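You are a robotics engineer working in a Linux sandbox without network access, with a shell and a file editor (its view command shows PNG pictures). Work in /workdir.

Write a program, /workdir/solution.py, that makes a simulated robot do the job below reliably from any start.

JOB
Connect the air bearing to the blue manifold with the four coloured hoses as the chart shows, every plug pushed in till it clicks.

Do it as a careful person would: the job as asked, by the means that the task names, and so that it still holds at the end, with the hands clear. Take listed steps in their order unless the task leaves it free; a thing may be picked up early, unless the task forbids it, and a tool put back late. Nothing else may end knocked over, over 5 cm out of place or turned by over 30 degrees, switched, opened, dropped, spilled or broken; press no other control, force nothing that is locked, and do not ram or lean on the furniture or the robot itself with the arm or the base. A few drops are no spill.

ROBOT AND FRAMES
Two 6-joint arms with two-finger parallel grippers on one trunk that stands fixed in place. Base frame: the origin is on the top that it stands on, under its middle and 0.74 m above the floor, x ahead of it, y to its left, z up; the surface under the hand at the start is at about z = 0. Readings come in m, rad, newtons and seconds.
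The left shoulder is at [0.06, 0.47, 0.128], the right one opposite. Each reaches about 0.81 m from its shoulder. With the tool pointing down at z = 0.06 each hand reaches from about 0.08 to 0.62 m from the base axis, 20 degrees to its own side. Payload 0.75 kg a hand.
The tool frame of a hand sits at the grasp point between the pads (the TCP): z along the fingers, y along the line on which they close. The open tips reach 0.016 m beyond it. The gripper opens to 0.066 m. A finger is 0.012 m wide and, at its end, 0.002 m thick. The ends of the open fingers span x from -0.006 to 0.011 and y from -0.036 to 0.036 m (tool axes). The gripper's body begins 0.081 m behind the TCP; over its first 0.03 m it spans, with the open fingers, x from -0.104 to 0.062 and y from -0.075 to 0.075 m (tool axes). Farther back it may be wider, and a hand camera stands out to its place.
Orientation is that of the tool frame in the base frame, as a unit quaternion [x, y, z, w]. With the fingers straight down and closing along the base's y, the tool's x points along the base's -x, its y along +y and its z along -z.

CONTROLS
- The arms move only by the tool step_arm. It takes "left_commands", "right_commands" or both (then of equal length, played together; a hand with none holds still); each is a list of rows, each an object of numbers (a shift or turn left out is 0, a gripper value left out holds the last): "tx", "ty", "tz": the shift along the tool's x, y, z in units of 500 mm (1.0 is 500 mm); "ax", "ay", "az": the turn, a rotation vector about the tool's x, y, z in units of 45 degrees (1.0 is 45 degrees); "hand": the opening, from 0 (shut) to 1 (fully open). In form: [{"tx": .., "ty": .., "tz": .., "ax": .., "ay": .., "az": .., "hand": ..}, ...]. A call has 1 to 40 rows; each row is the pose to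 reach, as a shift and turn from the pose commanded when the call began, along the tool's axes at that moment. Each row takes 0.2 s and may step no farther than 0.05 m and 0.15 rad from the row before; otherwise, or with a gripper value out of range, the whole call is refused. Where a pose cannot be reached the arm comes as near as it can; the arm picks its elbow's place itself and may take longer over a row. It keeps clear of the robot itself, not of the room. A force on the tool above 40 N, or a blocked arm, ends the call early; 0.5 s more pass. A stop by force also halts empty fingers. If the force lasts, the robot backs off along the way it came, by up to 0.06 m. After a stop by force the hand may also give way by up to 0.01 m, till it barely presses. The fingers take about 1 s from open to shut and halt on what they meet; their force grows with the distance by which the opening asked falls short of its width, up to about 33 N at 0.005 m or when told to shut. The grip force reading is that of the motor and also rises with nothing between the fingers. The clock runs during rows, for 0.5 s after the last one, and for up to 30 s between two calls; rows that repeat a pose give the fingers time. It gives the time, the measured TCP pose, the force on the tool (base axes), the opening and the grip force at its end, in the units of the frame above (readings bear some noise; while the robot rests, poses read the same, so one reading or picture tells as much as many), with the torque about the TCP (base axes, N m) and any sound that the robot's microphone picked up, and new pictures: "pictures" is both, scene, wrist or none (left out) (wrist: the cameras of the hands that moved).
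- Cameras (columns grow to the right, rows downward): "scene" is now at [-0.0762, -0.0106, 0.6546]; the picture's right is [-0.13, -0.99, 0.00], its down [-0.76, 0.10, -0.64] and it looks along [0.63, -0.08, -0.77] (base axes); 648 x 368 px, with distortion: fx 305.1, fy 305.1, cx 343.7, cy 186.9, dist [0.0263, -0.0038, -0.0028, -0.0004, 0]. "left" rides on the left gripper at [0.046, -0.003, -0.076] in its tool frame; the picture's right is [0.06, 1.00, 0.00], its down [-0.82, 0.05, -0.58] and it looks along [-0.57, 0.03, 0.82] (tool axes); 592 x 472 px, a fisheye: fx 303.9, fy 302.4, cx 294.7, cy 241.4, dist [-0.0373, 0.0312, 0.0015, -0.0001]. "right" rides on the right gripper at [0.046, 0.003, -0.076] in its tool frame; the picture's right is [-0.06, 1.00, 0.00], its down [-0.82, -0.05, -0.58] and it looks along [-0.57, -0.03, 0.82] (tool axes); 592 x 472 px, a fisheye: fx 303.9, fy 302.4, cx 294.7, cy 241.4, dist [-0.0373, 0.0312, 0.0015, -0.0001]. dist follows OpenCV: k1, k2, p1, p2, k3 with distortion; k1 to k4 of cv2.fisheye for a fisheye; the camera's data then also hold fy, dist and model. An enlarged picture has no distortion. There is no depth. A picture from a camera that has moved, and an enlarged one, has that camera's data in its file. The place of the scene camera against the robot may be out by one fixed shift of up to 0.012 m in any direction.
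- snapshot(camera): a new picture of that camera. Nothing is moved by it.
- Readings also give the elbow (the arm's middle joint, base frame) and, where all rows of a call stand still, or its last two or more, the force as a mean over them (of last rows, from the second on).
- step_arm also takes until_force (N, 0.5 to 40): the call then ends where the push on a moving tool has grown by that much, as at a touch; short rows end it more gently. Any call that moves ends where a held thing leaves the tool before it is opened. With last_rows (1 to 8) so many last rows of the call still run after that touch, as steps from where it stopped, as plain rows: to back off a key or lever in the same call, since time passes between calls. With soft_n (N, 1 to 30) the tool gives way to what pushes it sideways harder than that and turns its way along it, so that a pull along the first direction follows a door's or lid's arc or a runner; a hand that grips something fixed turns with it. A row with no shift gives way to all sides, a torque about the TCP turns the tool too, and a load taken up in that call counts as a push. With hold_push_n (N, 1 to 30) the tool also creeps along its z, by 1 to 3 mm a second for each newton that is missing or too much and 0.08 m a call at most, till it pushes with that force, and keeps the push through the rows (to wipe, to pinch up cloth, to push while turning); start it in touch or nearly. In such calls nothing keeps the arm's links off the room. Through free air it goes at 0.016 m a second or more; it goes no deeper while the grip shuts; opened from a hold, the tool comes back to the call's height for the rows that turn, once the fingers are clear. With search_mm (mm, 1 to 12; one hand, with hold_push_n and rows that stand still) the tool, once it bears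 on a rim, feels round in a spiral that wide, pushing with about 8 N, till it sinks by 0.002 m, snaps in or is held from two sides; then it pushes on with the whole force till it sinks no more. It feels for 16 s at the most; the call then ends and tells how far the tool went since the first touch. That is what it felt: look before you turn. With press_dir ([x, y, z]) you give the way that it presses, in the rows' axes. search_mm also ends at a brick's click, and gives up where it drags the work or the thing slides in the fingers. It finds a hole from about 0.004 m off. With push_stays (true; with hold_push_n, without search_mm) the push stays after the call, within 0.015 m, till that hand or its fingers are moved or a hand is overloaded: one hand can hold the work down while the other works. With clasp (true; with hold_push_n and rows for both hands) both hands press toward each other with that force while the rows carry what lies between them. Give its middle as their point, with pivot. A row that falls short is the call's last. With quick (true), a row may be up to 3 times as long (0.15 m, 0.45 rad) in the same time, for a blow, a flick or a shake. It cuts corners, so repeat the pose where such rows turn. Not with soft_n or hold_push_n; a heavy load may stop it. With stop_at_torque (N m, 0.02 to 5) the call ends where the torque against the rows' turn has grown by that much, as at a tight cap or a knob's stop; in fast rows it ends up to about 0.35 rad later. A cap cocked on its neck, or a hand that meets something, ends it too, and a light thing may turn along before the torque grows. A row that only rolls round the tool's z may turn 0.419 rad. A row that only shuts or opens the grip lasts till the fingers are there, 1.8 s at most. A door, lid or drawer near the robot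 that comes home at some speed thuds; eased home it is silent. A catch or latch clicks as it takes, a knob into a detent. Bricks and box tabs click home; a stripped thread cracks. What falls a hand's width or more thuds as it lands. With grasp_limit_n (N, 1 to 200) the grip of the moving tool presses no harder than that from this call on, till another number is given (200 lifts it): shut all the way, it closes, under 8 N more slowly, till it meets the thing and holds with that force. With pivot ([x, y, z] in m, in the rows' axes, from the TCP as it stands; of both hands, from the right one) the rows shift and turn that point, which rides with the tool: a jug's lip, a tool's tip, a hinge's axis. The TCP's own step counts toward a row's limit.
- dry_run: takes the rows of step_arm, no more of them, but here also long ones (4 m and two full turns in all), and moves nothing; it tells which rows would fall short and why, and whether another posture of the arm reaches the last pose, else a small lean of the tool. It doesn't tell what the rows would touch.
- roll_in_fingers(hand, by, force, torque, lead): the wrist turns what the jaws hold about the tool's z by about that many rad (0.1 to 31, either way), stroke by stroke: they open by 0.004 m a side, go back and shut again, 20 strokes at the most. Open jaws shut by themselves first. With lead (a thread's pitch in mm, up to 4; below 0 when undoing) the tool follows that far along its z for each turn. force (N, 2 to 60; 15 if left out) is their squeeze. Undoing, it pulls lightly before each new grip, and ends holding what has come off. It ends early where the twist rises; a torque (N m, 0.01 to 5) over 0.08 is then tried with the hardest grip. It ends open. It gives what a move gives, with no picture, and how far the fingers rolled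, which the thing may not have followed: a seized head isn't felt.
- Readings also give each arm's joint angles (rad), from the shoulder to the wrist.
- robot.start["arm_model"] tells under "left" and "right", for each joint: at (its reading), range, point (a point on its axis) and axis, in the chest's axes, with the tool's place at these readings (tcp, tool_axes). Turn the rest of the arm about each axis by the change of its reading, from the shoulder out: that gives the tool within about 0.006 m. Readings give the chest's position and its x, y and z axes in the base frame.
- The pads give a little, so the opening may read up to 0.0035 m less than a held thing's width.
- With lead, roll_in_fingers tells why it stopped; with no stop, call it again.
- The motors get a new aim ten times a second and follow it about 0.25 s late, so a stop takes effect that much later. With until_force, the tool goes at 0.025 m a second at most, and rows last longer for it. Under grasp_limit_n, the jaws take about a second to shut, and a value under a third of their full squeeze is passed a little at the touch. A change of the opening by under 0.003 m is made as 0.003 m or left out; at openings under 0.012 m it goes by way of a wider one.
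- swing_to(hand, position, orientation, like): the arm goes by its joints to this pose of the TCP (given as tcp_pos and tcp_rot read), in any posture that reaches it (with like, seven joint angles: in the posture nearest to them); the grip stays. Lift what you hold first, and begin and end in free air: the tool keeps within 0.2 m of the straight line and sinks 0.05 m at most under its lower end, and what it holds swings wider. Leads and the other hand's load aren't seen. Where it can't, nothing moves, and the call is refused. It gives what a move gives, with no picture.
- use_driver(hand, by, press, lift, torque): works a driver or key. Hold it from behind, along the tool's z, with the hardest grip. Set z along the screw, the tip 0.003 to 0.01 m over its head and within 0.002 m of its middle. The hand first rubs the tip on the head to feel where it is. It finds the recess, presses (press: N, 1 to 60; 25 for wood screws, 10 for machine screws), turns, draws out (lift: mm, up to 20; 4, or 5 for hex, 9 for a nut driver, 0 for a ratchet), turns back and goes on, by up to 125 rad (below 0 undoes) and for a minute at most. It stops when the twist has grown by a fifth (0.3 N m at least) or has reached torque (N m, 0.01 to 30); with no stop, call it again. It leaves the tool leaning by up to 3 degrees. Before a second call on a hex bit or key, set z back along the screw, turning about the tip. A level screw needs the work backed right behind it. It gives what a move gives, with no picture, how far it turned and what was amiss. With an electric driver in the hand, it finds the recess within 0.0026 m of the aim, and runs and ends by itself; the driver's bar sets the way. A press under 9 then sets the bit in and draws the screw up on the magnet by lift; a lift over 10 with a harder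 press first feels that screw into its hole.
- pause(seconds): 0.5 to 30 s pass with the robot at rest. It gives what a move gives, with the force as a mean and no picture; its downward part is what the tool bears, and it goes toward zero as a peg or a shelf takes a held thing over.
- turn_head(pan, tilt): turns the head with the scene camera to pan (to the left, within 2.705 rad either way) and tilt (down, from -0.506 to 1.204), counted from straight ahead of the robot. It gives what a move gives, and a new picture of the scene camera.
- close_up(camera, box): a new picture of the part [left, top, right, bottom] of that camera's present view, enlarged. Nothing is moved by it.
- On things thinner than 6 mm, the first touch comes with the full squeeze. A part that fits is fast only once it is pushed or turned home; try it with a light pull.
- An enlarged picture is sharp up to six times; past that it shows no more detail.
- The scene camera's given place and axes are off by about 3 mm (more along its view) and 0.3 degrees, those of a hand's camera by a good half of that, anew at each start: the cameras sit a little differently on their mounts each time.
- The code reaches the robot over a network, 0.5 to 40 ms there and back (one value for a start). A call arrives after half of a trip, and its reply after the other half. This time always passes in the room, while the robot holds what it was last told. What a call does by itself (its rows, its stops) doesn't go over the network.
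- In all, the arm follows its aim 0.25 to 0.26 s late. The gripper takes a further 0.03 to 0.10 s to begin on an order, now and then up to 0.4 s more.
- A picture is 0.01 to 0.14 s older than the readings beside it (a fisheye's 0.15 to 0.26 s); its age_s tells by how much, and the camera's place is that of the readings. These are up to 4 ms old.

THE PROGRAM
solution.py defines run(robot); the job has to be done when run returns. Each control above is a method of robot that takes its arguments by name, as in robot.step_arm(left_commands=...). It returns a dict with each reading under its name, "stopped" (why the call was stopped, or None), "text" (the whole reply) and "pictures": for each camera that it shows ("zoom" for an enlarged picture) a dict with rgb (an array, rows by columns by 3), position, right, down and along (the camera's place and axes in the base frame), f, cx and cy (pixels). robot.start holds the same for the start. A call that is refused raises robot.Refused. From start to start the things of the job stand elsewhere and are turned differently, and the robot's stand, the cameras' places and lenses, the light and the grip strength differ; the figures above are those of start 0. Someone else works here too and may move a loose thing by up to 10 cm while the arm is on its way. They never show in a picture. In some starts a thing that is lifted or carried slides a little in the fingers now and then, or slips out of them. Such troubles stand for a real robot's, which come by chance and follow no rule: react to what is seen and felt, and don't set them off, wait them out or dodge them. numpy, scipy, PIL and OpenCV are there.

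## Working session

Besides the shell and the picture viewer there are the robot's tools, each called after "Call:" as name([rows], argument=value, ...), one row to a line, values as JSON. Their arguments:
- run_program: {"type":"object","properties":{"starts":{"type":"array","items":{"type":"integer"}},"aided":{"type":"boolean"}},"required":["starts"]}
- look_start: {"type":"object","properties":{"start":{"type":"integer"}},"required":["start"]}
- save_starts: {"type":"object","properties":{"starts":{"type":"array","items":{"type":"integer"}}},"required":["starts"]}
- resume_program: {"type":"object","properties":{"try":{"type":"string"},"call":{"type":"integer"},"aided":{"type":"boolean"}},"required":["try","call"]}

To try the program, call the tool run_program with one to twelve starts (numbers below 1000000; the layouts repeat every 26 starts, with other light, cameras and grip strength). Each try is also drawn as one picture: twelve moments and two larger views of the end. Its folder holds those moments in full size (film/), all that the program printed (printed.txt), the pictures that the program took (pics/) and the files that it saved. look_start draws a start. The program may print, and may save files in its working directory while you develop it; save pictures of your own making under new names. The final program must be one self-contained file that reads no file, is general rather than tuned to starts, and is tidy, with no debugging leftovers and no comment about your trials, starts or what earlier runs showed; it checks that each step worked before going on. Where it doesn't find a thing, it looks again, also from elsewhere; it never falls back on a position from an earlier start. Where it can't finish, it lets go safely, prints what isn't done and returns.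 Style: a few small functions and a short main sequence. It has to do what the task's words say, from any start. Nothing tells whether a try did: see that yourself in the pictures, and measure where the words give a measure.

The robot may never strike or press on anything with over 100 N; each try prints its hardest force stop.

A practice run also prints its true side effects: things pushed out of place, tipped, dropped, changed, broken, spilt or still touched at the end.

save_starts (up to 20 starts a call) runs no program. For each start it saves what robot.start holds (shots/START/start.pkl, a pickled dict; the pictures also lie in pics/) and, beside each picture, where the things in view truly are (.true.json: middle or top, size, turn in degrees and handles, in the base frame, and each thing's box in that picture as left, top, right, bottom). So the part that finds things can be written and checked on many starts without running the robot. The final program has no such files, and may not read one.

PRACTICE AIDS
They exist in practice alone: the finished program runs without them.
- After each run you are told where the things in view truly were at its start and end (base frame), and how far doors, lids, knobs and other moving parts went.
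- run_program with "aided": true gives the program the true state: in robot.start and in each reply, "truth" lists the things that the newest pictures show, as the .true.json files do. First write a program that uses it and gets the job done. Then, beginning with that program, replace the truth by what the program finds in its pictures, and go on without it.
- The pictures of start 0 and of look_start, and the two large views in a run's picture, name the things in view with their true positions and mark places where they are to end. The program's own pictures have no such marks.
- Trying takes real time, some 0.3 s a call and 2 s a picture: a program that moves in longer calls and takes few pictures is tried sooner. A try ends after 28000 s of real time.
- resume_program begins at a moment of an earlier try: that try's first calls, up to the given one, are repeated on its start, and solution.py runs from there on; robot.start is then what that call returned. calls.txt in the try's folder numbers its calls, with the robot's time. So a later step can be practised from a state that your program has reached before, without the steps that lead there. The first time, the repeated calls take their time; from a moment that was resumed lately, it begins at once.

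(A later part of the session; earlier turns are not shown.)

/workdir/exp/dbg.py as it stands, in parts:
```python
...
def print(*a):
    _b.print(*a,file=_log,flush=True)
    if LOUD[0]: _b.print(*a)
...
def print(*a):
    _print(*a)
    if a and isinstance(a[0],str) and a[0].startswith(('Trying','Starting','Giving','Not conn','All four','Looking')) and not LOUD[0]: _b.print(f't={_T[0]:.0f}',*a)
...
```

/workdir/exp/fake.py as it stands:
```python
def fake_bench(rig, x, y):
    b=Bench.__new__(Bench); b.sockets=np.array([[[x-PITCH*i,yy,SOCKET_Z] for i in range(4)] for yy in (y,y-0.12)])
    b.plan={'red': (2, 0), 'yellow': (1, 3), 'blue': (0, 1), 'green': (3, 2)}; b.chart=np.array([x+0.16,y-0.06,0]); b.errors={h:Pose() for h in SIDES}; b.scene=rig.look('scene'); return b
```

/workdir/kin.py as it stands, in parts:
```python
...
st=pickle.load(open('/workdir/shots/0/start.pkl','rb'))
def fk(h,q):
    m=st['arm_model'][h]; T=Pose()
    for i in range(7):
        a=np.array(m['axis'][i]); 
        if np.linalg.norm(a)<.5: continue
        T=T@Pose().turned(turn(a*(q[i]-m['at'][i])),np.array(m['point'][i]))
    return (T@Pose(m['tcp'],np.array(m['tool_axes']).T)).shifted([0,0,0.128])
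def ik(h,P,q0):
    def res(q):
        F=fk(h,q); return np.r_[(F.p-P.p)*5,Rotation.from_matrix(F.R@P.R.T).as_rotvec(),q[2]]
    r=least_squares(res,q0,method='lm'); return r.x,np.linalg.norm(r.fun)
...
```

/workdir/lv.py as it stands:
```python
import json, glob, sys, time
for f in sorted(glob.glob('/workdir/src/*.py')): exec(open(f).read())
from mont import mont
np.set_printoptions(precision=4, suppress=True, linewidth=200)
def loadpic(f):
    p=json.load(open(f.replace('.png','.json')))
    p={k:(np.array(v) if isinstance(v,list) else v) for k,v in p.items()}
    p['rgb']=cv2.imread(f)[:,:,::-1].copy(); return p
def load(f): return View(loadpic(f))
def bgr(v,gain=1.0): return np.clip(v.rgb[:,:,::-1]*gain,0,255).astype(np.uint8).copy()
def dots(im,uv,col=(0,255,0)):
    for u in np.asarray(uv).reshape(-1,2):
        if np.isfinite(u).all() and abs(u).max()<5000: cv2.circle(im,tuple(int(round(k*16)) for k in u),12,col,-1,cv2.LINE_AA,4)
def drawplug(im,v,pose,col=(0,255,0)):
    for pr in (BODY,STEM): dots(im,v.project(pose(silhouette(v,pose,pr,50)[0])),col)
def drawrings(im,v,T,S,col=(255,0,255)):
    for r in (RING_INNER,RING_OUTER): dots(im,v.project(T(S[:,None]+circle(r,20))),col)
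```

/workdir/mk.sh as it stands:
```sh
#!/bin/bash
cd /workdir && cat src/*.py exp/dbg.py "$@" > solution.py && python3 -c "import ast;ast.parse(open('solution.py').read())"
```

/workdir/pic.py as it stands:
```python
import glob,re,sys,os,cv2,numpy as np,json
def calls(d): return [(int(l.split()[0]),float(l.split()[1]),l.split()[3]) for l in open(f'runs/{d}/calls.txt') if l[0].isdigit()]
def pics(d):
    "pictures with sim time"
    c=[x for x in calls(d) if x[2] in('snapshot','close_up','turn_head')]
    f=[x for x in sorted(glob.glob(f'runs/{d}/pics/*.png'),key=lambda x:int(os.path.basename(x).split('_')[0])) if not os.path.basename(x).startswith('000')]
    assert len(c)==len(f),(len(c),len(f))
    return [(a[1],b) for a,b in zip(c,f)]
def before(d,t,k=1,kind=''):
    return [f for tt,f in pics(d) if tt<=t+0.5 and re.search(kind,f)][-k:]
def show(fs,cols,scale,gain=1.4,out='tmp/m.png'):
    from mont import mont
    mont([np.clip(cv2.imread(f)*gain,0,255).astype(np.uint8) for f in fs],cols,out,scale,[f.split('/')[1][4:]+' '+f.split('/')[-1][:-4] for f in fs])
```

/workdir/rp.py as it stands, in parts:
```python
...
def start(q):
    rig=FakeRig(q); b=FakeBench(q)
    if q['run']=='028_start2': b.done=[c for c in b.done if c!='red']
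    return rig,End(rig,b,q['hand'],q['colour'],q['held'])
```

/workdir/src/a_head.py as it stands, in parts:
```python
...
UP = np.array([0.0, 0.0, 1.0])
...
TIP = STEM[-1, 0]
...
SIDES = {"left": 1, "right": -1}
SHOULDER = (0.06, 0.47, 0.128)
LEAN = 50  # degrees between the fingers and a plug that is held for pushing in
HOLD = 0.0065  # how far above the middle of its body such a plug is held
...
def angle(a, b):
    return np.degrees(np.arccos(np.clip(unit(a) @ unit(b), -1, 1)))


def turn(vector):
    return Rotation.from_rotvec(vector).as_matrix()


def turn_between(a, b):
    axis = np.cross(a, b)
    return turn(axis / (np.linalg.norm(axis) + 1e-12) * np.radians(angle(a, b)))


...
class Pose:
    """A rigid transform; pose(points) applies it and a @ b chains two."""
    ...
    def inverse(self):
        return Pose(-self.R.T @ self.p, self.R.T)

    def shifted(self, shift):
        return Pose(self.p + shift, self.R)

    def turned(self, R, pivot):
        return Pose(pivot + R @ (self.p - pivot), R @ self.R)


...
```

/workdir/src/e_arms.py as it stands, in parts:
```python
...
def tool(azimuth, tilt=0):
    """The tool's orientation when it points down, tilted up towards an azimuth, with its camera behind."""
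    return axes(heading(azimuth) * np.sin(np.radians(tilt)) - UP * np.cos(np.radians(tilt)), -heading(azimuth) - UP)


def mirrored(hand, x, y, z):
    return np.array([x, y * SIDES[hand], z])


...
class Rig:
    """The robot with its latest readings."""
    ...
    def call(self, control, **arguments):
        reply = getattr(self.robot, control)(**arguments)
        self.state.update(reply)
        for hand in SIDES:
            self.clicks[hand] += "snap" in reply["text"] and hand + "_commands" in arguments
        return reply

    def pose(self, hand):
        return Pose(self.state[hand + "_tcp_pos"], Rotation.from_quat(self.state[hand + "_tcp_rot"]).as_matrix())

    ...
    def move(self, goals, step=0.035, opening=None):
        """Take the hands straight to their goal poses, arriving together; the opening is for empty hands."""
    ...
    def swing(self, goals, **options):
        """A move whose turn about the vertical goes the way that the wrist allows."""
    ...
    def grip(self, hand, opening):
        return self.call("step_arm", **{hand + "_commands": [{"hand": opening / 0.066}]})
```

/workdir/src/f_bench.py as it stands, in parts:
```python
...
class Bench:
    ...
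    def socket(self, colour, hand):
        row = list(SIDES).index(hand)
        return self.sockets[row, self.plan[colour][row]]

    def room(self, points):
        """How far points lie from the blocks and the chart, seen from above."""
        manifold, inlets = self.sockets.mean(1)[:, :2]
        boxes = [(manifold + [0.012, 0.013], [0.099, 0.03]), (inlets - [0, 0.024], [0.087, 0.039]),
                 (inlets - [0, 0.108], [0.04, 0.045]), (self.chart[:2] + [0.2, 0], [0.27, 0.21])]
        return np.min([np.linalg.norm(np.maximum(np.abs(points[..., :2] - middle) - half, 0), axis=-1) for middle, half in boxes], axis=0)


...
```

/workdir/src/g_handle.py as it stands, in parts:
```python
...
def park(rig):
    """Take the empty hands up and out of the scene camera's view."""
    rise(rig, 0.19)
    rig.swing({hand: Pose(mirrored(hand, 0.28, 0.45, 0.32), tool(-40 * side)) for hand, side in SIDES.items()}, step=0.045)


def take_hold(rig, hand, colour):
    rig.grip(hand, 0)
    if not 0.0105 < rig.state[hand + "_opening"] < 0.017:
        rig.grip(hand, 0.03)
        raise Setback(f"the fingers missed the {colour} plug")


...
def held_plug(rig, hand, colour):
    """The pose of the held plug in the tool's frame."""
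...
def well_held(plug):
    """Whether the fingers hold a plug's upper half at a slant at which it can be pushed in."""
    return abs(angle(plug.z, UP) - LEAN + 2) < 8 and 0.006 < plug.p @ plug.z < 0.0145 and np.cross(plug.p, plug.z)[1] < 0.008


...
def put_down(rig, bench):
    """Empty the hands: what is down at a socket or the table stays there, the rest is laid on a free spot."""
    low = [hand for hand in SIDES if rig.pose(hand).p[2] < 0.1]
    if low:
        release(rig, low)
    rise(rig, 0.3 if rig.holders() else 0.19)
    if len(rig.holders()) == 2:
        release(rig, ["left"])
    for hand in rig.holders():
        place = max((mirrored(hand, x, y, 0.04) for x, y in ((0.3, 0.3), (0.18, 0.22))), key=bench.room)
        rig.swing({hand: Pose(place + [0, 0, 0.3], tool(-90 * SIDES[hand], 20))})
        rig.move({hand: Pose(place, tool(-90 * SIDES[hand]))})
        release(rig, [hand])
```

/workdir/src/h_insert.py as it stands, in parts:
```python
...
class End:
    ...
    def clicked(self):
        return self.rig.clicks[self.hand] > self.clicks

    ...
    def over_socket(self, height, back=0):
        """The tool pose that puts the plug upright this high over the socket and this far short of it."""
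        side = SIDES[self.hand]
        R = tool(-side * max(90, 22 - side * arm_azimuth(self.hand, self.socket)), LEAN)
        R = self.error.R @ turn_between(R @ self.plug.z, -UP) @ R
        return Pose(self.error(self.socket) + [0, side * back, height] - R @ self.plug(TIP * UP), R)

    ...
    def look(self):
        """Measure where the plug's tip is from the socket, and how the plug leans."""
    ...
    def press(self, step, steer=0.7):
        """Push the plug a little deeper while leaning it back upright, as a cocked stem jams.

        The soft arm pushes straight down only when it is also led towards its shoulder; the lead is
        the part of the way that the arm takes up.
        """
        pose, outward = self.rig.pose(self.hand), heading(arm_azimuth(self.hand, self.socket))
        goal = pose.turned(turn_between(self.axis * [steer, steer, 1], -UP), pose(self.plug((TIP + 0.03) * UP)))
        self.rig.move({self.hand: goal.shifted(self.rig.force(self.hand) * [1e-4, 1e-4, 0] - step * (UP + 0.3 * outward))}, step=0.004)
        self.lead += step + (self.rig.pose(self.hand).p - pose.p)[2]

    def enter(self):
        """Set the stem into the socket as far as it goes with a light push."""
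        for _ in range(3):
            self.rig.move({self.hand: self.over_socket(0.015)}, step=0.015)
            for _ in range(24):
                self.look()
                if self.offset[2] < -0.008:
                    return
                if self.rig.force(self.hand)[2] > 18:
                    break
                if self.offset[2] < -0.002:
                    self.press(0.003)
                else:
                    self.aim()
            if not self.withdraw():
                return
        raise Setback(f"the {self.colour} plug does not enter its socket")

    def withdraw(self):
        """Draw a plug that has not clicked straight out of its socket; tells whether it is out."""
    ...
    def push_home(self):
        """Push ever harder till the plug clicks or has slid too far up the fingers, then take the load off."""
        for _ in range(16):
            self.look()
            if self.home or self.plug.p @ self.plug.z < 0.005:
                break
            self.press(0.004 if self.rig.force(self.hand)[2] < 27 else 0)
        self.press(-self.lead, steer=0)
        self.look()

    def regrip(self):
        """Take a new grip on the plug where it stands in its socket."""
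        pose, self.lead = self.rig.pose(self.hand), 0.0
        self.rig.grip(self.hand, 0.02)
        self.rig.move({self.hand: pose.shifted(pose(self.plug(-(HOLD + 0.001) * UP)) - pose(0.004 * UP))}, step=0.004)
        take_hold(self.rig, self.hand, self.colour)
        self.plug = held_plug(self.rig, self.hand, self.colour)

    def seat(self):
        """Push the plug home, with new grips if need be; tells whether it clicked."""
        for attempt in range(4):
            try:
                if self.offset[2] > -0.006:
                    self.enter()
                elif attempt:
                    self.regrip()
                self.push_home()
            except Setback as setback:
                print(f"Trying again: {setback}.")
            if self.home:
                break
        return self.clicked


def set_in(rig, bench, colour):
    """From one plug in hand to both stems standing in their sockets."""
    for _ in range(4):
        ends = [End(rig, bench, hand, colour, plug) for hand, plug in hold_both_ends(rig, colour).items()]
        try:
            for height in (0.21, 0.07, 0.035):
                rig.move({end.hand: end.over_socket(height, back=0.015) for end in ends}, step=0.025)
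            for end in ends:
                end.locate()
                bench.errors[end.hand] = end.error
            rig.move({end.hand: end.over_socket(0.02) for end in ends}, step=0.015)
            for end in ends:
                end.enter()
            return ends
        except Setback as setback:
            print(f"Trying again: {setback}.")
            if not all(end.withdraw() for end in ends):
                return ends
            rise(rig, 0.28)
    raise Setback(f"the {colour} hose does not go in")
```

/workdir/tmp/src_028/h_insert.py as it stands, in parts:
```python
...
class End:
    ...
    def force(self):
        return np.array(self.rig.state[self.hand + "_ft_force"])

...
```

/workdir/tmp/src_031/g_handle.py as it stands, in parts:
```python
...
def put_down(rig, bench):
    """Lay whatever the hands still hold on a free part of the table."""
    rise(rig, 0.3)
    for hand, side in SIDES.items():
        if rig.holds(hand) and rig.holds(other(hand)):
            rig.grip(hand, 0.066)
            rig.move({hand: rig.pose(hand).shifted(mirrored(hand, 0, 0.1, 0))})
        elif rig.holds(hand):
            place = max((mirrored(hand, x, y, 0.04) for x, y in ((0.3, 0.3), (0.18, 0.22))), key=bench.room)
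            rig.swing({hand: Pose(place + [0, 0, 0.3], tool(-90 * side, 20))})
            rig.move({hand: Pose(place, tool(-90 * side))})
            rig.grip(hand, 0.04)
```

```bash
cd /workdir && head -45 runs/032_start44/log.txt | grep -v fit_plug | cut -c1-200; grep -n -B22 "fingers missed" runs/032_start24/log.txt | grep -v fit_plug | cut -c1-200
```

```text
t=2.5 l [0.28  0.456 0.318] err [-0.4  5.9 -2.2] 1.0° F [6.8, -0.6, 4.4] op 0.066 q [ 0.02  1.88 -0.64]
t=2.5 r [ 0.282 -0.451  0.321] err [ 2.5 -0.5  1. ] 0.5° F [6.1, 1.7, 3.3] op 0.066 q [ 0.01  1.89 -0.61]
pic 0 None
pic 1 scene
pic 2 scene
    survey {'red': (2, 0), 'yellow': (1, 3), 'blue': (0, 1), 'green': (3, 2)} [0.545 0.143 0.   ] [[0.3810559290857152, 0.08758522542144997, 0.0365], [0.381759828715968, -0.03278161135178394, 0.0365]]
pic 3 scene
pic 4 scene
    choose_plug ('red', [0.192, 0.232], -126)
===== red
t=7.7 l [0.233 0.343 0.273] err [-2.6 -1.4  3.4] 0.4° F [0.4, -0.1, 4.4] op 0.066 q [-0.    1.74  0.7 ]
t=9.8 l [0.194 0.231 0.138] err [ 1.9 -1.3 -0.1] 0.3° F [0.3, -0.7, 4.5] op 0.066 q [-0.    1.24  2.  ]
pic 5 left
    find_plug [ 0.208  0.245 -0.001] [-0.474 -0.878  0.075] moved [16. 13. -9.]
t=11.3 l [0.206 0.244 0.059] err [-2.1 -1.3  0.3] 0.2° F [-0.9, -0.6, 4.8] op 0.04 q [0.   0.96 2.08]
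pic 6 left
    find_plug [0.204 0.241 0.006] [-0.501 -0.863  0.067] moved [-4. -5.  7.]
t=12.4 l [0.205 0.241 0.036] err [1.2 0.6 0.3] 0.9° F [1.5, -1.3, 4.3] op 0.0279 q [-0.    0.86  2.06]
pic 7 left
    find_plug [0.204 0.239 0.006] [-0.509 -0.858  0.073] moved [ 0. -2.  0.]
   >> step_arm ['stopped in row 4 (left hand): the force on the tool passed its limit at 47 N (the readings are from after the stop); the commanded pose is now the measured one']
Starting over: a move was stopped (stopped in row 4 (left hand): the force on the tool passed its limit at 47 N (the readings are from after the stop); the commanded pose is now the measured one).
    grip left 0.0251 0.0
t=16.6 l [0.206 0.243 0.075] err [-2.5  3.2 -5.3] 1.1° F [1.0, -1.3, -7.0] op 0.0251 q [-0.    1.01  2.05]
t=18.1 l [0.206 0.323 0.174] err [-0.5 -0.5 -0.8] 0.2° F [0.1, -0.8, -5.6] op 0.0251 q [0.   1.41 1.84]
t=20.2 l [0.243 0.386 0.272] err [-0.3 -0.1  1.7] 0.7° F [-5.1, 0.5, -6.6] op 0.0251 q [0.01 1.74 0.61]
t=22.3 l [0.28  0.448 0.32 ] err [-0.4 -1.9  0.1] 0.5° F [-4.7, -0.5, -7.9] op 0.0251 q [ 0.    1.89 -0.59]
t=22.3 r [ 0.281 -0.451  0.321] err [ 1.  -0.7  0.7] 0.6° F [4.9, -0.9, 5.7] op 0.066 q [ 0.    1.89 -0.61]
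pic 8 scene
pic 9 scene
    choose_plug ('red', [0.216, 0.222], -84)
===== red
t=26.5 l [0.247 0.337 0.274] err [-0.8  2.   4.3] 1.0° F [0.7, -0.1, 4.7] op 0.0656 q [-0.    1.72  1.03]
t=29.2 l [0.219 0.223 0.137] err [ 3.2  0.7 -0.9] 0.2° F [0.7, -0.5, 5.3] op 0.0656 q [0.   1.24 2.67]
pic 10 left
    find_plug [0.228 0.238 0.   ] [ 0.285 -0.958 -0.029] moved [12. 16. -8.]
t=30.7 l [0.226 0.238 0.061] err [-2.3  0.1  0.5] 0.2° F [0.7, -1.9, 4.4] op 0.0396 q [0.   0.97 2.8 ]
pic 11 left
    find_plug [0.225 0.233 0.003] [ 0.227 -0.967 -0.116] moved [-4. -4.  3.]
t=31.8 l [0.225 0.234 0.033] err [-0.1  0.1  0.3] 0.8° F [0.4, 0.2, 3.6] op 0.0275 q [0.   0.87 2.78]
255-t=116.7 r [ 0.202 -0.395  0.139] err [1.9 1.2 1.1] 0.3° F [2.8, 0.7, 4.8] op 0.0655 q [0.   1.35 1.74]
256-pic 63 right
258-    find_plug [ 0.195 -0.401 -0.002] [-0.177  0.984 -0.026] moved [ -5.  -5. -10.]
259-   >> step_arm ["right hand out of reach, approached as far as the arm can: row 2 (row 2: the arm would meet the robot's body; short by 0.005 m and 0.0 rad)"]
260-t=117.7 r [ 0.197 -0.397  0.092] err [ 1.9  4.5 33.6] 2.9° F [0.4, -0.1, 4.9] op 0.0394 q [-0.    1.16  1.84]
261-pic 64 right
263-    find_plug [ 0.196 -0.4   -0.005] [-0.153  0.987 -0.048] moved [ 0.  1. -3.]
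264-   >> step_arm ["right hand out of reach, approached as far as the arm can: row 1 (row 1: the arm would meet the robot's body; short by 0.01 m and 0.017 rad)"]
265-t=118.5 r [ 0.197 -0.398  0.067] err [ 1.2  1.9 42.5] 3.1° F [0.6, 1.0, 5.8] op 0.0277 q [0.   1.05 1.84]
266-pic 65 right
268-    find_plug [ 0.197 -0.398 -0.002] [-0.178  0.983 -0.05 ] moved [1. 1. 4.]
269-   >> step_arm ["right hand out of reach, approached as far as the arm can: row 2 (row 2: the arm would meet the robot's body; short by 0.01 m and 0.0 rad)"]
270-t=119.5 r [ 0.196 -0.398  0.057] err [-0.4  0.3 49. ] 1.4° F [0.1, 0.4, 4.7] op 0.0277 q [0.   1.   1.85]
271-   >> step_arm ["right hand out of reach, approached as far as the arm can: row 1 (row 1: the arm would meet the robot's body; short by 0.009 m and 0.0 rad)"]
272-t=120.2 r [ 0.196 -0.398  0.057] err [-0.5  0.2 48.7] 1.2° F [0.3, 0.0, 5.2] op 0.0277 q [0.   1.   1.85]
273-   >> step_arm ["right hand out of reach, approached as far as the arm can: row 1 (row 1: the arm would meet the robot's body; short by 0.01 m and 0.0 rad)"]
274-t=120.9 r [ 0.196 -0.398  0.057] err [-0.6  0.2 48.6] 1.2° F [0.1, -0.8, 5.0] op 0.0277 q [0.   1.   1.85]
275-    grip right 0.0 25.8
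276-    grip right 0.03 0.1
277:Starting over: the fingers missed the yellow plug.
```

```bash
cd /workdir && python3 -c "
from pic import *
b=pics('032_start44')
show([b[i][1] for i in (5,6,7,10,11,12)],3,0.8)"; sed -n 46,56p runs/032_start44/log.txt | grep -v fit_plug | cut -c1-200
```

```text
pic 12 left
    find_plug [0.225 0.231 0.005] [ 0.23  -0.967 -0.113] moved [ 0. -2.  2.]
t=33.1 l [0.226 0.23  0.016] err [ 0.9 -1.1  0.5] 0.5° F [2.3, -1.5, 4.8] op 0.0275 q [-0.    0.79  2.77]
    grip left 0.0147 30.9
t=35.7 l [0.225 0.23  0.166] err [-3.9 -0.7 -9.3] 1.7° F [1.4, -0.4, -6.4] op 0.0147 q [0.   1.36 2.76]
t=37.4 l [0.237 0.253 0.336] err [-0.8  2.6  2.8] 0.8° F [-5.1, 4.1, -8.2] op 0.0147 q [0.   1.92 2.68]
t=40.7 l [0.244 0.261 0.339] err [ 0.4 -0.6  1.3] 0.4° F [-2.8, 4.0, -7.1] op 0.0147 q [0.   1.93 0.96]
t=44.1 l [0.251 0.269 0.34 ] err [ 1.4 -1.4  0. ] 0.2° F [5.9, -6.1, 5.8] op 0.0147 q [ 0.    1.93 -0.76]
t=46.4 l [0.249 0.224 0.421] err [-0.6  3.7  0.6] 0.3° F [5.9, -2.6, 7.0] op 0.0147 q [ 0.85  1.48 -1.02]
pic 13 left
```

View /workdir/tmp/m.png

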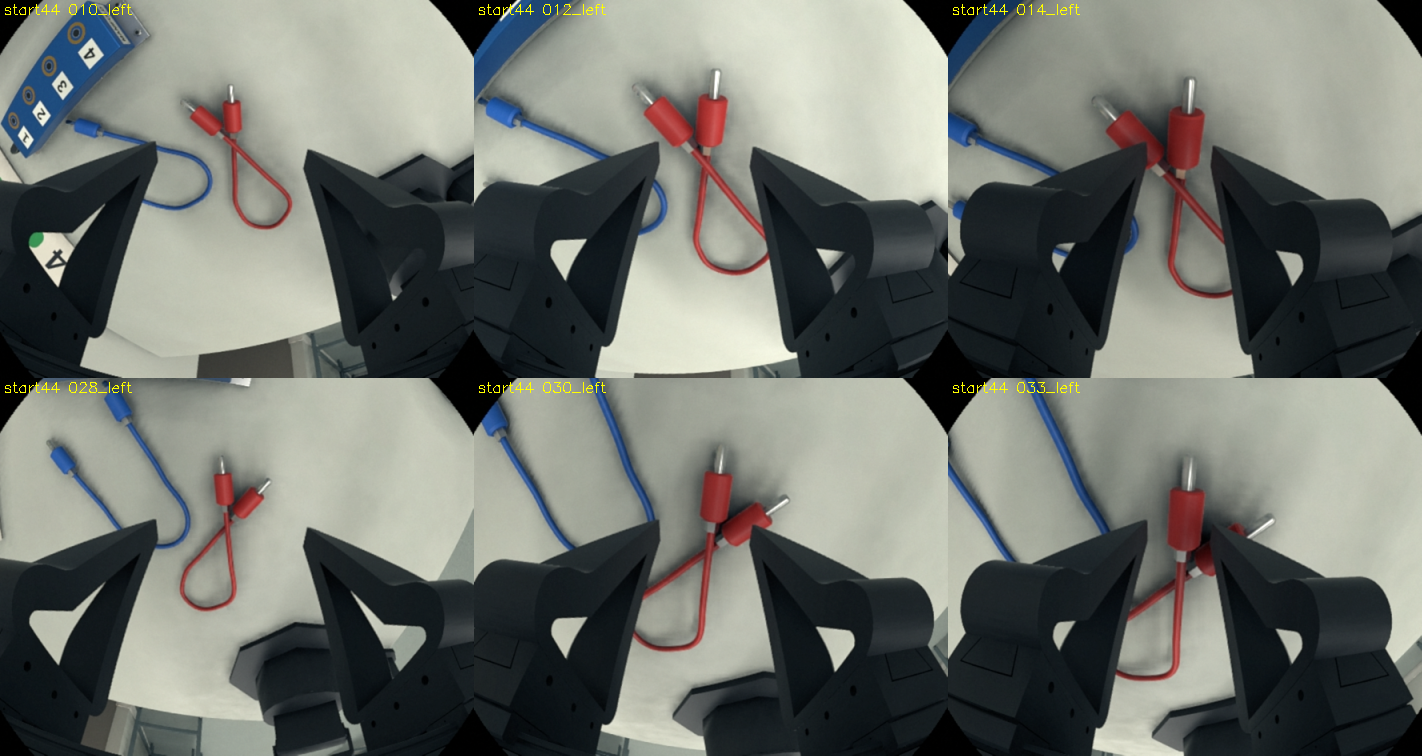

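```bash
cd /workdir && cat kin.py | head -50; python3 - <<'E'
import pickle,json,glob,numpy as np
from kin import *
import inspect
print(inspect.signature(fk))
E
```

```text
from lv import *
import pickle
st=pickle.load(open('/workdir/shots/0/start.pkl','rb'))
def fk(h,q):
    m=st['arm_model'][h]; T=Pose()
    for i in range(7):
        a=np.array(m['axis'][i]); 
        if np.linalg.norm(a)<.5: continue
        T=T@Pose().turned(turn(a*(q[i]-m['at'][i])),np.array(m['point'][i]))
    return (T@Pose(m['tcp'],np.array(m['tool_axes']).T)).shifted([0,0,0.128])
def ik(h,P,q0):
    def res(q):
        F=fk(h,q); return np.r_[(F.p-P.p)*5,Rotation.from_matrix(F.R@P.R.T).as_rotvec(),q[2]]
    r=least_squares(res,q0,method='lm'); return r.x,np.linalg.norm(r.fun)
def path(h,poses,q0=None):
    q=np.array(st['arm_model'][h]['at']) if q0 is None else q0; out=[]; A=fk(h,q); Q=[]
    for B in poses:
        w=Rotation.from_matrix(A.R.T@B.R).as_rotvec()
        for f in np.linspace(0,1,6)[1:]:
            q,e=ik(h,Pose(A.p+(B.p-A.p)*f,A.R@turn(w*f)),q); Q.append(q)
        out.append((q,e)); A=B
    return out,np.array(Q)
(h, q)
```

```bash
cd /workdir && python3 - <<'E'
import pickle,json,glob,numpy as np
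from kin import *
np.set_printoptions(precision=3,suppress=True,linewidth=200)
print(st['arm_model']['left']['range'])
box=np.array([[x,y,z] for x in(-0.104,0.062) for y in (-.075,.075) for z in (-.081,-.111)]+[[0,.036,.016],[0,-.036,.016]])
for h,side in SIDES.items():
    P=Pose(mirrored(h,0.28,0.45,0.32),tool(-40*side)); q1,e=ik(h,P,np.array([0.09,-0.45,0,1.6,0,1.9,-0.6])); print(h,q1,e)
    for s in range(26):
        d=pickle.load(open(f'shots/{s}/start.pkl','rb')); q0=np.array(d[h+'_joint angles'])
        t=json.load(open(sorted(glob.glob(f'shots/{s}/pics/*scene*.true.json'))[0])); t=t if isinstance(t,list) else t['things']
        c=[e for e in t if 'chart' in e['name']][0]
        pts=np.concatenate([fk(h,q0+(q1-q0)*f)(box) for f in np.linspace(0,1,30)])
        near=pts[(np.abs(pts[:,1]-c['centre'][1])<0.23)&(pts[:,2]<0.29)]
        if h=='left' : print(s,q0[[1,3]],'minz %.3f'%pts[:,2].min(),'chart x %.2f'%c['centre'][0],'max x near %.2f'%(near[:,0].max() if len(near) else 0))
E
```

```text
[[-3.05433, 3.05433], [-1.81514, 1.22173], [0.0, 0.0], [0.03491, 3.10669], [-3.05433, 3.05433], [-1.8326, 2.19911], [-3.05433, 3.05433]]
left [ 0.091 -0.408  0.     1.665 -0.     1.885 -0.609] 1.206688186935827e-15
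0 [0.616 0.648] minz 0.213 chart x 0.62 max x near 0.40
1 [0.419 0.822] minz 0.259 chart x 0.64 max x near 0.34
2 [-0.066  1.731] minz 0.187 chart x 0.64 max x near 0.00
3 [0.443 0.806] minz 0.252 chart x 0.58 max x near 0.35
4 [0.161 1.358] minz 0.214 chart x 0.65 max x near 0.33
5 [0.494 0.855] minz 0.214 chart x 0.52 max x near 0.37
6 [0.386 1.031] minz 0.213 chart x 0.57 max x near 0.37
7 [-0.033  1.353] minz 0.289 chart x 0.61 max x near 0.00
8 [-0.054  1.468] minz 0.262 chart x 0.53 max x near 0.00
9 [0.361 0.934] minz 0.253 chart x 0.59 max x near 0.33
10 [0.354 0.972] minz 0.245 chart x 0.51 max x near 0.36
11 [-0.054  1.47 ] minz 0.261 chart x 0.66 max x near 0.00
12 [-0.049  1.429] minz 0.272 chart x 0.54 max x near 0.00
13 [0.674 0.545] minz 0.212 chart x 0.50 max x near 0.38
14 [0.159 1.356] minz 0.216 chart x 0.48 max x near 0.33
15 [0.517 0.707] minz 0.245 chart x 0.51 max x near 0.36
16 [0.538 0.66 ] minz 0.248 chart x 0.59 max x near 0.34
17 [0.866 0.187] minz 0.209 chart x 0.56 max x near 0.39
18 [0.515 0.681] minz 0.253 chart x 0.59 max x near 0.35
19 [-0.056  1.471] minz 0.262 chart x 0.58 max x near 0.00
20 [-0.051  1.449] minz 0.267 chart x 0.56 max x near 0.00
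21 [0.637 0.611] minz 0.213 chart x 0.56 max x near 0.35
22 [0.653 0.435] minz 0.253 chart x 0.52 max x near 0.34
23 [0.684 0.527] minz 0.212 chart x 0.53 max x near 0.37
24 [-0.066  1.731] minz 0.187 chart x 0.56 max x near 0.00
25 [0.553 0.756] minz 0.214 chart x 0.57 max x near 0.39
right [ 0.091 -0.408  0.     1.665 -0.     1.886 -0.608] 6.796720625031827e-16
```

```bash
cd /workdir && rm -rf tmp/src_032 && cp -r src tmp/src_032 && python3 - <<'E'
import re
def sub(f,a,b):
    s=open(f).read(); assert s.count(a)==1,(f,a,s.count(a)); open(f,'w').write(s.replace(a,b))
sub('src/a_head.py','LEAN = 50 ','PARKED = [0.09, -0.41, 0.0, 1.67, 0.0, 1.89, -0.61]  # joint angles of an arm that is out of the way\nLEAN = 48 ')
sub('src/g_handle.py','''    rig.swing({hand: Pose(mirrored(hand, 0.28, 0.45, 0.32), tool(-40 * side)) for hand, side in SIDES.items()}, step=0.045)
''','''    for hand, side in SIDES.items():
        goal = Pose(mirrored(hand, 0.28, 0.45, 0.32), tool(-40 * side))
        try:
            rig.call("swing_to", hand=hand, position=goal.p.tolist(), like=PARKED,
                     orientation=Rotation.from_matrix(goal.R).as_quat().tolist())
        except rig.robot.Refused:
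            rig.swing({hand: goal})
''')
sub('src/g_handle.py','''    """Whether the fingers hold a plug's upper half at a slant at which it can be pushed in."""
    return abs(angle(plug.z, UP) - LEAN + 2) < 8 and''','''    """Whether the fingers hold a plug's upper half at a slant that keeps the hand's camera above the bearing."""
    return LEAN - 9 < angle(plug.z, UP) < LEAN + 3 and''')
sub('src/g_handle.py','rig.pose(hand).p[2] < 0.1]','rig.pose(hand).p[2] < 0.15]')
sub('src/f_bench.py','''(self.chart[:2] + [0.2, 0], [0.27, 0.21])]
''','''(self.chart[:2] + [0.2, 0], [0.27, 0.21])]
        boxes += [(mirrored(hand, *SHOULDER)[:2], [0.1, 0.1]) for hand in SIDES]
''')
sub('src/f_bench.py','from the blocks and the chart, seen','from the blocks, the chart and the arms\' bases, seen')
sub('src/h_insert.py','''        goal = pose.turned(turn_between(self.axis * [steer, steer, 1], -UP), pose(self.plug((TIP + 0.03) * UP)))
''','''        leaning = np.r_[steer * np.clip(self.axis[:2], -0.1, 0.1), -1]
        goal = pose.turned(turn_between(leaning, -UP), pose(self.plug((TIP + 0.03) * UP)))
''')
sub('src/h_insert.py','''        """Set the stem into the socket as far as it goes with a light push."""
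        for _ in range(3):
            self.rig.move({self.hand: self.over_socket(0.015)}, step=0.015)
''','''        """Set the stem into the socket as far as it goes with a light push.

        The plug comes in low from the side, so that its body moves aside any hose that sags over the socket.
        """
        for _ in range(3):
            for height, back in ((0.035, 0.028), (0.011, 0.028), (0.011, 0)):
                self.rig.move({self.hand: self.over_socket(height, back)}, step=0.012)
            self.lead = 0.0
''')
sub('src/h_insert.py','''        self.press(-self.lead, steer=0)
        self.look()
''','''        for share in (0.6, 1):
            if self.rig.force(self.hand)[2] > 4:
                self.press(-share * self.lead, steer=0)
        self.look()
''')
sub('src/h_insert.py','''        pose, self.lead = self.rig.pose(self.hand), 0.0
        self.rig.grip(self.hand, 0.02)
        self.rig.move({self.hand: pose.shifted(pose(self.plug(-(HOLD + 0.001) * UP)) - pose(0.004 * UP))}, step=0.004)
        take_hold(self.rig, self.hand, self.colour)
        self.plug = held_plug(self.rig, self.hand, self.colour)
''','''        standing = self.rig.pose(self.hand) @ self.plug
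        R = self.rig.pose(self.hand).R @ turn([0, np.radians(angle(self.plug.z, UP) - LEAN + 3), 0])
        self.rig.grip(self.hand, 0.021)
        for _ in range(2):
            self.rig.move({self.hand: Pose(standing(-HOLD * UP) - 0.004 * R[:, 2], R)}, step=0.004)
        take_hold(self.rig, self.hand, self.colour)
        self.plug, self.lead = self.rig.pose(self.hand).inverse() @ standing, 0.0
        self.look()
''')
sub('src/h_insert.py','''        """Push the plug home, with new grips if need be; tells whether it clicked."""
        for attempt in range(4):
            try:
                if self.offset[2] > -0.006:
                    self.enter()
                elif attempt:
                    self.regrip()
                self.push_home()
''','''        """Push the plug home, if need be with a new grip or after setting it in anew; tells whether it clicked."""
        for attempt in range(5):
            try:
                if attempt and self.offset[2] < -0.006:
                    self.regrip()
                if self.offset[2] > -0.006 or attempt in (2, 4) and self.withdraw():
                    self.enter()
                self.push_home()
''')
sub('src/h_insert.py','''            rig.move({end.hand: end.over_socket(0.02) for end in ends}, step=0.015)
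''','')
E
cat > exp/e40.py <<'E'
def run(robot):
    rig=Rig(robot); bench=fake_bench(rig,0.326,0.039 if False else 0.0)
E
grep survey runs/032_start34/log.txt | cut -c1-250; grep survey runs/032_start12/log.txt | cut -c1-250;  awk '$2>298 && $2<310' runs/032_start12/calls.txt | cut -c1-100
```

```text
    survey {'red': (2, 0), 'yellow': (1, 3), 'blue': (0, 1), 'green': (3, 2)} [0.491 0.006 0.   ] [[0.33673808225387825, 0.03869194692725768, 0.0365], [0.33673808225387825, -0.08137361631292055, 0.0365]]
    survey {'red': (2, 0), 'yellow': (1, 3), 'blue': (0, 1), 'green': (3, 2)} [ 0.503 -0.024  0.   ] [[0.3345985534890284, 0.03901559384396859, 0.0365], [0.33389465385877554, -0.08135124292926532, 0.0365]]
350 298.9 s step_arm
351 298.9 s snapshot
352 300.6 s step_arm
353 300.6 s close_up
354 300.8 s close_up
355 303.1 s step_arm
356 305.0 s step_arm
357 306.1 s step_arm
358 306.1 s snapshot
359 306.8 s snapshot
360 308.5 s step_arm
361 309.4 s step_arm
362 309.4 s close_up
```

```bash
cd /workdir && cat > exp/e40.py <<'E'
def run(robot):
    global well_held
    rig=Rig(robot); t=robot.start['time_s']
    bench=fake_bench(rig,0.336 if t>380 else 0.3343,0.039); colour='green' if t>380 else 'blue'
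    well_held=lambda p: True
    print('=====',colour)
    ends=set_in(rig,bench,colour)
    print('Not conn?',[e.seat() for e in ends])
    put_down(rig,bench); park(rig)
E
./mk.sh exp/fake.py exp/e40.py; cat t23.py | head -30; (time python3 t23.py) 2>&1 | tail -30 | cut -c1-200
```

```text
from lv import *
from pic import pics
class R:
    def __init__(s,d): s.f=iter([f'{d}/00{k}.png' for k in ('2_scene','3_zoom','6_zoom','4_zoom','5_zoom')])
    def call(s,*a,**k): return {'pictures':{'scene':loadpic(next(s.f))}}
    def zoom(s,*a): s.last=load(next(s.f)); return s.last
def one(k):
    r=R(f'survey/{k}')
    try: b=Bench(r,0,0)
    except Setback as e: return f'{k} {e}'
    P=loose_plugs(r,b,list(COLOURS))
    T=[t for t in json.load(open(f'shots/{k}/pics/000_scene.true.json'))['things'] if 'plug' in t['name']]
    e=[min((np.linalg.norm(p.p[:2]-t['centre'][:2]) for t in T if c in t['name']),default=1) for c,p in P]
    return f"{k} n={len(P)} T={len(T)} "+' '.join(f'{c[0]}{x*1000:.0f}/{azimuth(p.z):.0f}' for (c,p),x in zip(P,e))
if __name__=='__main__':
    from multiprocessing import Pool
    for l in Pool(2).map(one,range(26)): print(l)
    Q=pics('031_start4')
    for i in (215,218,221,227):
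        print([(p.p[:2].round(3).tolist(),round(azimuth(p.z))) for p in spot_plugs(load(Q[i][1]),'blue',Pose([0.29,-0.3,0.008]),(0.62,0.66))])
    for i in (216,219,222,225,228):
        print([(p.p[:2].round(3).tolist(),round(azimuth(p.z))) for p in spot_plugs(load(Q[i][1]),'blue',Pose([0.16,-0.22,0.008]),(0.17,0.17))])
multiprocessing.pool.RemoteTraceback: 
"""
Traceback (most recent call last):
  File "/workdir/t23.py", line 11, in one
    P=loose_plugs(r,b,list(COLOURS))
TypeError: loose_plugs() missing 1 required positional argument: 'plane'
"""

The above exception was the direct cause of the following exception:

Traceback (most recent call last):
  File "/workdir/t23.py", line 17, in <module>
    for l in Pool(2).map(one,range(26)): print(l)
             ~~~~~~~~~~~^^^^^^^^^^^^^^^
TypeError: loose_plugs() missing 1 required positional argument: 'plane'

real	0m2.137s
user	0m3.159s
sys	0m0.228s
```

Call:
resume_program(try="032_start34", call=458)

```text
start 34: the program ran to its end; ended at 443 s after 91 calls; force stops 0; side effects: none; picture: runs/033_start34/film.png
truly, at the start (base frame, m): blue test hose middle [0.369, 0.256, 0.004]; blue hose plug middle [0.3, 0.188, 0.008], turned 142.0 degrees; blue hose plug middle [0.358, 0.16, 0.008], turned 153.0 degrees; yellow test hose middle [0.115, -0.3, 0.004]; yellow hose plug middle [0.081, -0.21, 0.008], turned 178.0 degrees; yellow hose plug middle [0.144, -0.208, 0.008], turned 6.0 degrees; red test hose middle [0.22, 0.053, 0.027]; red hose plug middle [0.128, 0.029, 0.008], turned -37.0 degrees; red hose plug middle [0.18, -0.013, 0.008], turned -28.0 degrees; green test hose middle [0.349, -0.361, 0.004]; green hose plug middle [0.32, -0.268, 0.008], turned 174.0 degrees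; green hose plug middle [0.384, -0.27, 0.008], turned 171.0 degrees; hose chart middle [0.529, -0.03, 0.133], turned -92.0 degrees
truly, at the end (base frame, m): blue test hose middle [0.32, -0.027, 0.133]; blue hose plug middle [0.333, 0.035, 0.046], turned 168.0 degrees; blue hose plug middle [0.291, -0.085, 0.046], turned 165.0 degrees; yellow test hose middle [0.255, -0.025, 0.131]; yellow hose plug middle [0.207, -0.085, 0.046], turned 13.0 degrees; yellow hose plug middle [0.291, 0.035, 0.046], turned 26.0 degrees; red test hose middle [0.257, -0.045, 0.077]; red hose plug middle [0.249, 0.035, 0.046], turned -171.0 degrees; red hose plug middle [0.333, -0.085, 0.046], turned 131.0 degrees; green test hose middle [0.223, -0.026, 0.133]; green hose plug middle [0.207, 0.035, 0.046], turned 148.0 degrees; green hose plug middle [0.249, -0.085, 0.046], turned 169.0 degrees
t=434 Not conn? [True, True]
```

Call:
resume_program(try="032_start12", call=354)

```text
start 12: the program ran to its end; ended at 399 s after 152 calls; force stops 1, the hardest at 49 N; side effects: none; picture: runs/034_start12/film.png
truly, at the start (base frame, m): blue test hose middle [0.331, 0.223, 0.004]; blue hose plug middle [0.323, 0.127, 0.008], turned -178.0 degrees; blue hose plug middle [0.385, 0.143, 0.008], turned -166.0 degrees; yellow test hose middle [0.15, -0.289, 0.004]; yellow hose plug middle [0.075, -0.228, 0.008], turned -152.0 degrees; yellow hose plug middle [0.129, -0.194, 0.008], turned 36.0 degrees; red test hose middle [0.234, 0.224, 0.004]; red hose plug middle [0.16, 0.163, 0.008], turned -31.0 degrees; red hose plug middle [0.214, 0.13, 0.008], turned 147.0 degrees; green test hose middle [0.302, -0.401, 0.004]; green hose plug middle [0.315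, -0.305, 0.008], turned 149.0 degrees; green hose plug middle [0.372, -0.334, 0.008], turned 146.0 degrees; hose chart middle [0.544, -0.062, 0.133], turned -95.0 degrees
truly, at the end (base frame, m): blue test hose middle [0.317, -0.028, 0.134]; blue hose plug middle [0.333, 0.035, 0.046], turned 166.0 degrees; blue hose plug middle [0.291, -0.085, 0.046], turned 156.0 degrees; yellow test hose middle [0.243, -0.023, 0.131]; yellow hose plug middle [0.291, 0.035, 0.046], turned 177.0 degrees; yellow hose plug middle [0.207, -0.085, 0.046], turned 179.0 degrees; red test hose middle [0.299, -0.024, 0.13]; red hose plug middle [0.249, 0.035, 0.046], turned 153.0 degrees; red hose plug middle [0.333, -0.085, 0.046], turned 164.0 degrees; green test hose middle [0.302, -0.401, 0.004]; green hose plug middle [0.315, -0.305, 0.008], turned 149.0 degrees; green hose plug middle [0.372, -0.334, 0.008], turned 146.0 degrees
t=357 Trying again: a move was stopped (stopped in row 2 (right hand): the force on the tool passed its limit at 49 N (the readings are from after the stop); the commanded pose is now the measured one).
t=390 Not conn? [True, True]
```

```bash
cd /workdir && python3 plog.py 033_start34; python3 plog.py 034_start12; grep -A3 "^t=44[0-3]" runs/033_start34/log.txt | tail -5 | cut -c1-200; tail -8 runs/033_start34/calls.txt | cut -c1-80
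sed -i 's/    P=loose_plugs(r,b,list(COLOURS))/    P=[(c,p) for side in (1,-1) for _,c,p in loose_plugs(r.zoom(),b,list(COLOURS),Pose([0.29,0.27*side-0.03,0.008]))]/' t23.py; sed -i '/^    Q=pics/,$d' t23.py; python3 t23.py 2>&1 | cut -c1-150
```

```text
===== green t=
 held: l[L48 a10 r1 z5] r[L46 a8 r-4 z5] LOCl[-12,0,-0] LOCr[-8,-8,-8] LOCl[-11,-1,2]
 l t=393.1 E(0,-1,-4): (-1,6,3|-0,2|6,0) (-0,-1,2|-1,2|6,7) (0,-2,0|-1,2|6,6) (-0,-1,-2|-1,3|6,5) (-0,-2,-0|-0,2|6,6) (1,-1,-1|-0,4|5,5) (0,-1,-2|-0,2|6,6) (-0,-2,-3|-0,-1|6,5) F2 (0,-2,-3|-0,-2|6,6) F5 (-0,-3,-4|-0,-1|7,5) F6 (-0,-2,-5|-0,1|7,6) F9 (-0,-3,-6|0,-1|6,5) F7 (0,-1,-10|0,0|6,4)
 r t=410.4 E(-4,0,4): (-1,-7,4|-1,2|7,5) (0,0,2|-1,2|7,2) (1,2,0|-1,0|6,4) (1,2,0|-1,1|7,4) (0,1,-1|-1,-1|6,6) (-0,0,-2|-1,-0|7,6) F-1 (-0,0,-4|-1,-0|7,6) F4 (0,0,-4|-0,0|7,5) F6 (0,1,-5|-0,1|7,5) F7 (0,1,-6|0,1|6,5) F6 (0,0,-9|0,1|7,5)
 l t=420.9 E(0,-1,-4): (0,-1,-11|-0,1|5,2) F12 (0,-1,-11|-0,0|6,4) F15 (0,-1,-12|0,0|6,5) F18 (0,-1,-12|0,-1|6,3) SNAP F12 (0,-0,-16|0,2|6,3) F-0 LOCl[-12,-2,2] (0,1,-16|-0,4|7,2)
 r t=427.4 E(-1,0,4): (0,0,-10|0,1|6,5) F13 (0,0,-10|-0,-0|6,4) F13 (0,1,-11|-0,0|6,4) F19 (0,1,-11|-1,-0|8,4) SNAP F13 (0,-1,-16|-0,-4|6,3) F0 LOCr[-8,-4,-5] (-0,-2,-16|-1,-4|7,2)
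t=434.3 p43 Not conn? [True, True]

===== blue t=
 held: l[L47 a8 r-5 z6] r[L52 a10 r6 z7] LOCl[-2,-4,-3] LOCr[-10,3,-1]
 l t=310.6 E(0,0,-0): (-3,4,6|0,-1|7,6) (2,0,3|0,1|6,5) (0,-1,3|-0,1|7,6) (1,-2,3|0,0|7,5) (-0,-0,0|0,1|7,6) (-0,-1,-0|0,0|7,6) (-0,-1,-3|0,-2|7,5) F6 (-0,-1,-4|-0,-2|7,5) F8 (-0,-1,-6|0,0|7,4) F10 (-0,-1,-6|1,1|7,6) F6 (-0,-0,-9|1,2|7,4)
 r t=324.8 E(-1,-1,5): (0,-8,5|4,-4|7,5) (2,-0,2|4,-4|6,6) (1,1,2|4,-3|7,6) (1,2,3|4,-3|6,6) (-0,0,1|4,-4|6,6) (0,-1,-0|4,-6|6,5) (-0,-3,-2|4,-11|7,6) F7 (-0,-3,-3|2,-9|6,6) F8 (-0,-3,-5|1,-3|6,4) F9 (-0,-2,-6|0,-0|6,3) F10 (0,-2,-8|0,0|6,4)
 l t=335.8 E(-0,1,-1): (0,-0,-10|1,2|8,5) F10 (0,-1,-11|1,-0|6,4) F12 (0,-0,-11|1,1|7,4) F16 (-0,-2,-12|-1,-2|7,4) SNAP F14 (-0,-2,-16|-0,-1|7,3) F5 F1 (-0,-1,-16|1,-0|7,2)
 r t=343.3 E(-0,-1,4): (0,-2,-9|0,1|6,3) F14 LOCr[-12,6,3] (-0,-2,-8|-0,1|6,2) F21 (-0,-2,-9|-0,1|7,4) F22 (-0,-2,-9|-0,0|7,5) F27 (-0,-2,-9|-1,-0|7,3) F33 (-0,-2,-9|-1,-0|7,4) F32 (0,-1,-9|1,0|6,4) F22 (-0,-2,-9|1,-0|6,3) F33 (-0,-2,-9|0,-0|6,3) F33 (-0,-2,-9|0,-1|5,3) F37 (-0,-2,-8|1,-1|7,4) F39 (-0,-2,-7|1,-0|6,2)
t=356.2 p45  >> step_arm ['stopped in row 2 (right hand): the force on the tool passed its limit at 49 N (the readings are from after the stop); the commanded pose is now the measure
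t=356.2 p45 Trying again: a move was stopped (stopped in row 2 (right hand): the force on the tool passed its limit at 49 N (the readings are from after the stop); the commanded pose LOCr[-9,4,-1]
 r t=360.8 E(-2,-1,5): (0,2,-6|4,3|5,0)
t=360.8 p47  regrip right
 r t=366.6 E(-2,-0,4): (-6,-0,8|-1,2|6,7) (1,-2,5|-0,-3|6,6) (1,-1,3|-0,-3|5,6) (2,1,-0|0,-2|6,5) (1,2,-0|0,-3|6,6) (0,1,-2|-0,-3|6,6) (-0,2,-3|0,1|6,7) F-1 (-0,2,-3|0,2|6,6) F1 (0,2,-3|0,2|6,7) F3 (-0,2,-4|0,0|6,6) F4 (-0,2,-5|0,1|6,6) F8 (-0,2,-6|-0,0|6,5) F12 (0,2,-6|-0,-0|6,5) F13 (-0,1,-9|0,-0|6,5) (0,1,-9|0,-0|6,5) F18 (0,2,-9|0,0|5,5) F20 (0,2,-9|0,0|6,6) F24 (0,3,-10|0,-1|5,5) F28 (0,2,-10|-1,-2|6,4) F26 (0,2,-10|-1,-2|6,4) SNAP F18 LOCr[-8,2,-2] (0,1,-17|1,1|5,2) F-1 LOCr[-8,1,-2] (0,-0,-16|1,2|6,2)
t=390.0 p71 Not conn? [True, True]
542 434.3 s close_up
543 434.4 s snapshot
544 435.8 s step_arm
545 436.8 s step_arm
546 438.3 s step_arm
547 439.8 s step_arm
548 441.7 s swing_to
549 443.4 s swing_to
0 n=8 T=8 r9/-108 r9/-108 b5/-48 b5/-60 y12/108 y12/108 g13/84 g13/84
1 n=8 T=8 r14/-72 r14/-72 b17/-120 b15/-120 y3/72 y5/72 g4/90 g5/90
2 the chart and the labels cannot be read
3 n=8 T=8 r8/-60 r7/-60 b7/-90 b6/-90 y10/96 y10/90 g10/96 g10/96
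4 n=8 T=8 r7/-120 r7/-120 b10/-84 b9/-84 y6/120 y4/132 g5/126 g4/126
5 n=8 T=8 r10/-108 r9/-108 b12/-108 b13/-96 y13/96 y12/102 g9/54 g8/54
6 n=8 T=8 r9/-72 r9/-72 b7/-66 b6/-66 y4/60 y4/60 g5/84 g5/84
7 n=8 T=8 r5/-120 r6/-120 b9/-108 b8/-108 y20/90 y21/84 g19/102 g18/96
8 n=9 T=8 r4/-126 r4/-138 b6/-120 b7/-114 r2/-138 y6/90 y8/96 g6/90 g8/90
9 n=8 T=8 r19/-72 r16/-72 b17/-90 b22/-96 y6/96 y7/90 g6/66 g7/60
10 n=8 T=8 r9/-114 r9/-120 b12/-114 b13/-114 y21/108 y21/108 g22/102 g22/108
11 the chart and the labels cannot be read
12 n=8 T=8 r11/-120 r10/-120 b7/-72 b7/-72 y3/120 y2/120 g3/66 g4/54
13 n=8 T=8 r11/-120 r10/-120 b10/-84 b9/-90 y4/72 y4/72 g4/84 g4/90
14 n=8 T=8 r1/-66 r1/-54 b6/-90 b6/-102 y14/60 y12/60 g15/78 g16/78
15 n=8 T=8 r12/-96 r12/-102 b13/-114 b16/-108 y15/114 y15/114 g16/90 g16/96
16 n=8 T=8 r8/-72 r8/-72 b15/-120 b14/-120 y4/60 y5/48 g11/114 g11/114
17 n=8 T=8 r5/-54 r6/-48 b13/-120 b13/-108 y4/48 y3/60 g7/72 g7/72
18 n=8 T=8 r13/-84 r17/-108 b12/-42 b12/-48 y15/96 y14/96 g17/90 g16/90
19 n=9 T=8 r7/-120 r8/-126 b9/-66 b9/-72 r7/-120 y5/114 y6/114 g6/96 g7/90
20 n=10 T=8 r4/-60 r4/-60 b0/-72 b1/-60 r4/-60 r4/-60 y13/90 y14/90 g15/84 g15/90
21 n=8 T=8 r11/-90 r11/-90 b11/-90 b10/-90 y5/90 y5/90 g5/90 g3/90
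22 n=8 T=8 r16/-84 r16/-72 b14/-66 b14/-66 y6/60 y6/60 g7/48 g7/48
23 n=8 T=8 r4/-54 r5/-54 b2/-90 b2/-90 y15/126 y15/126 g16/102 g15/108
24 the chart and the labels cannot be read
25 n=8 T=8 r8/-120 r9/-120 b5/-90 b5/-90 y10/90 y9/90 g11/126 g11/126
```

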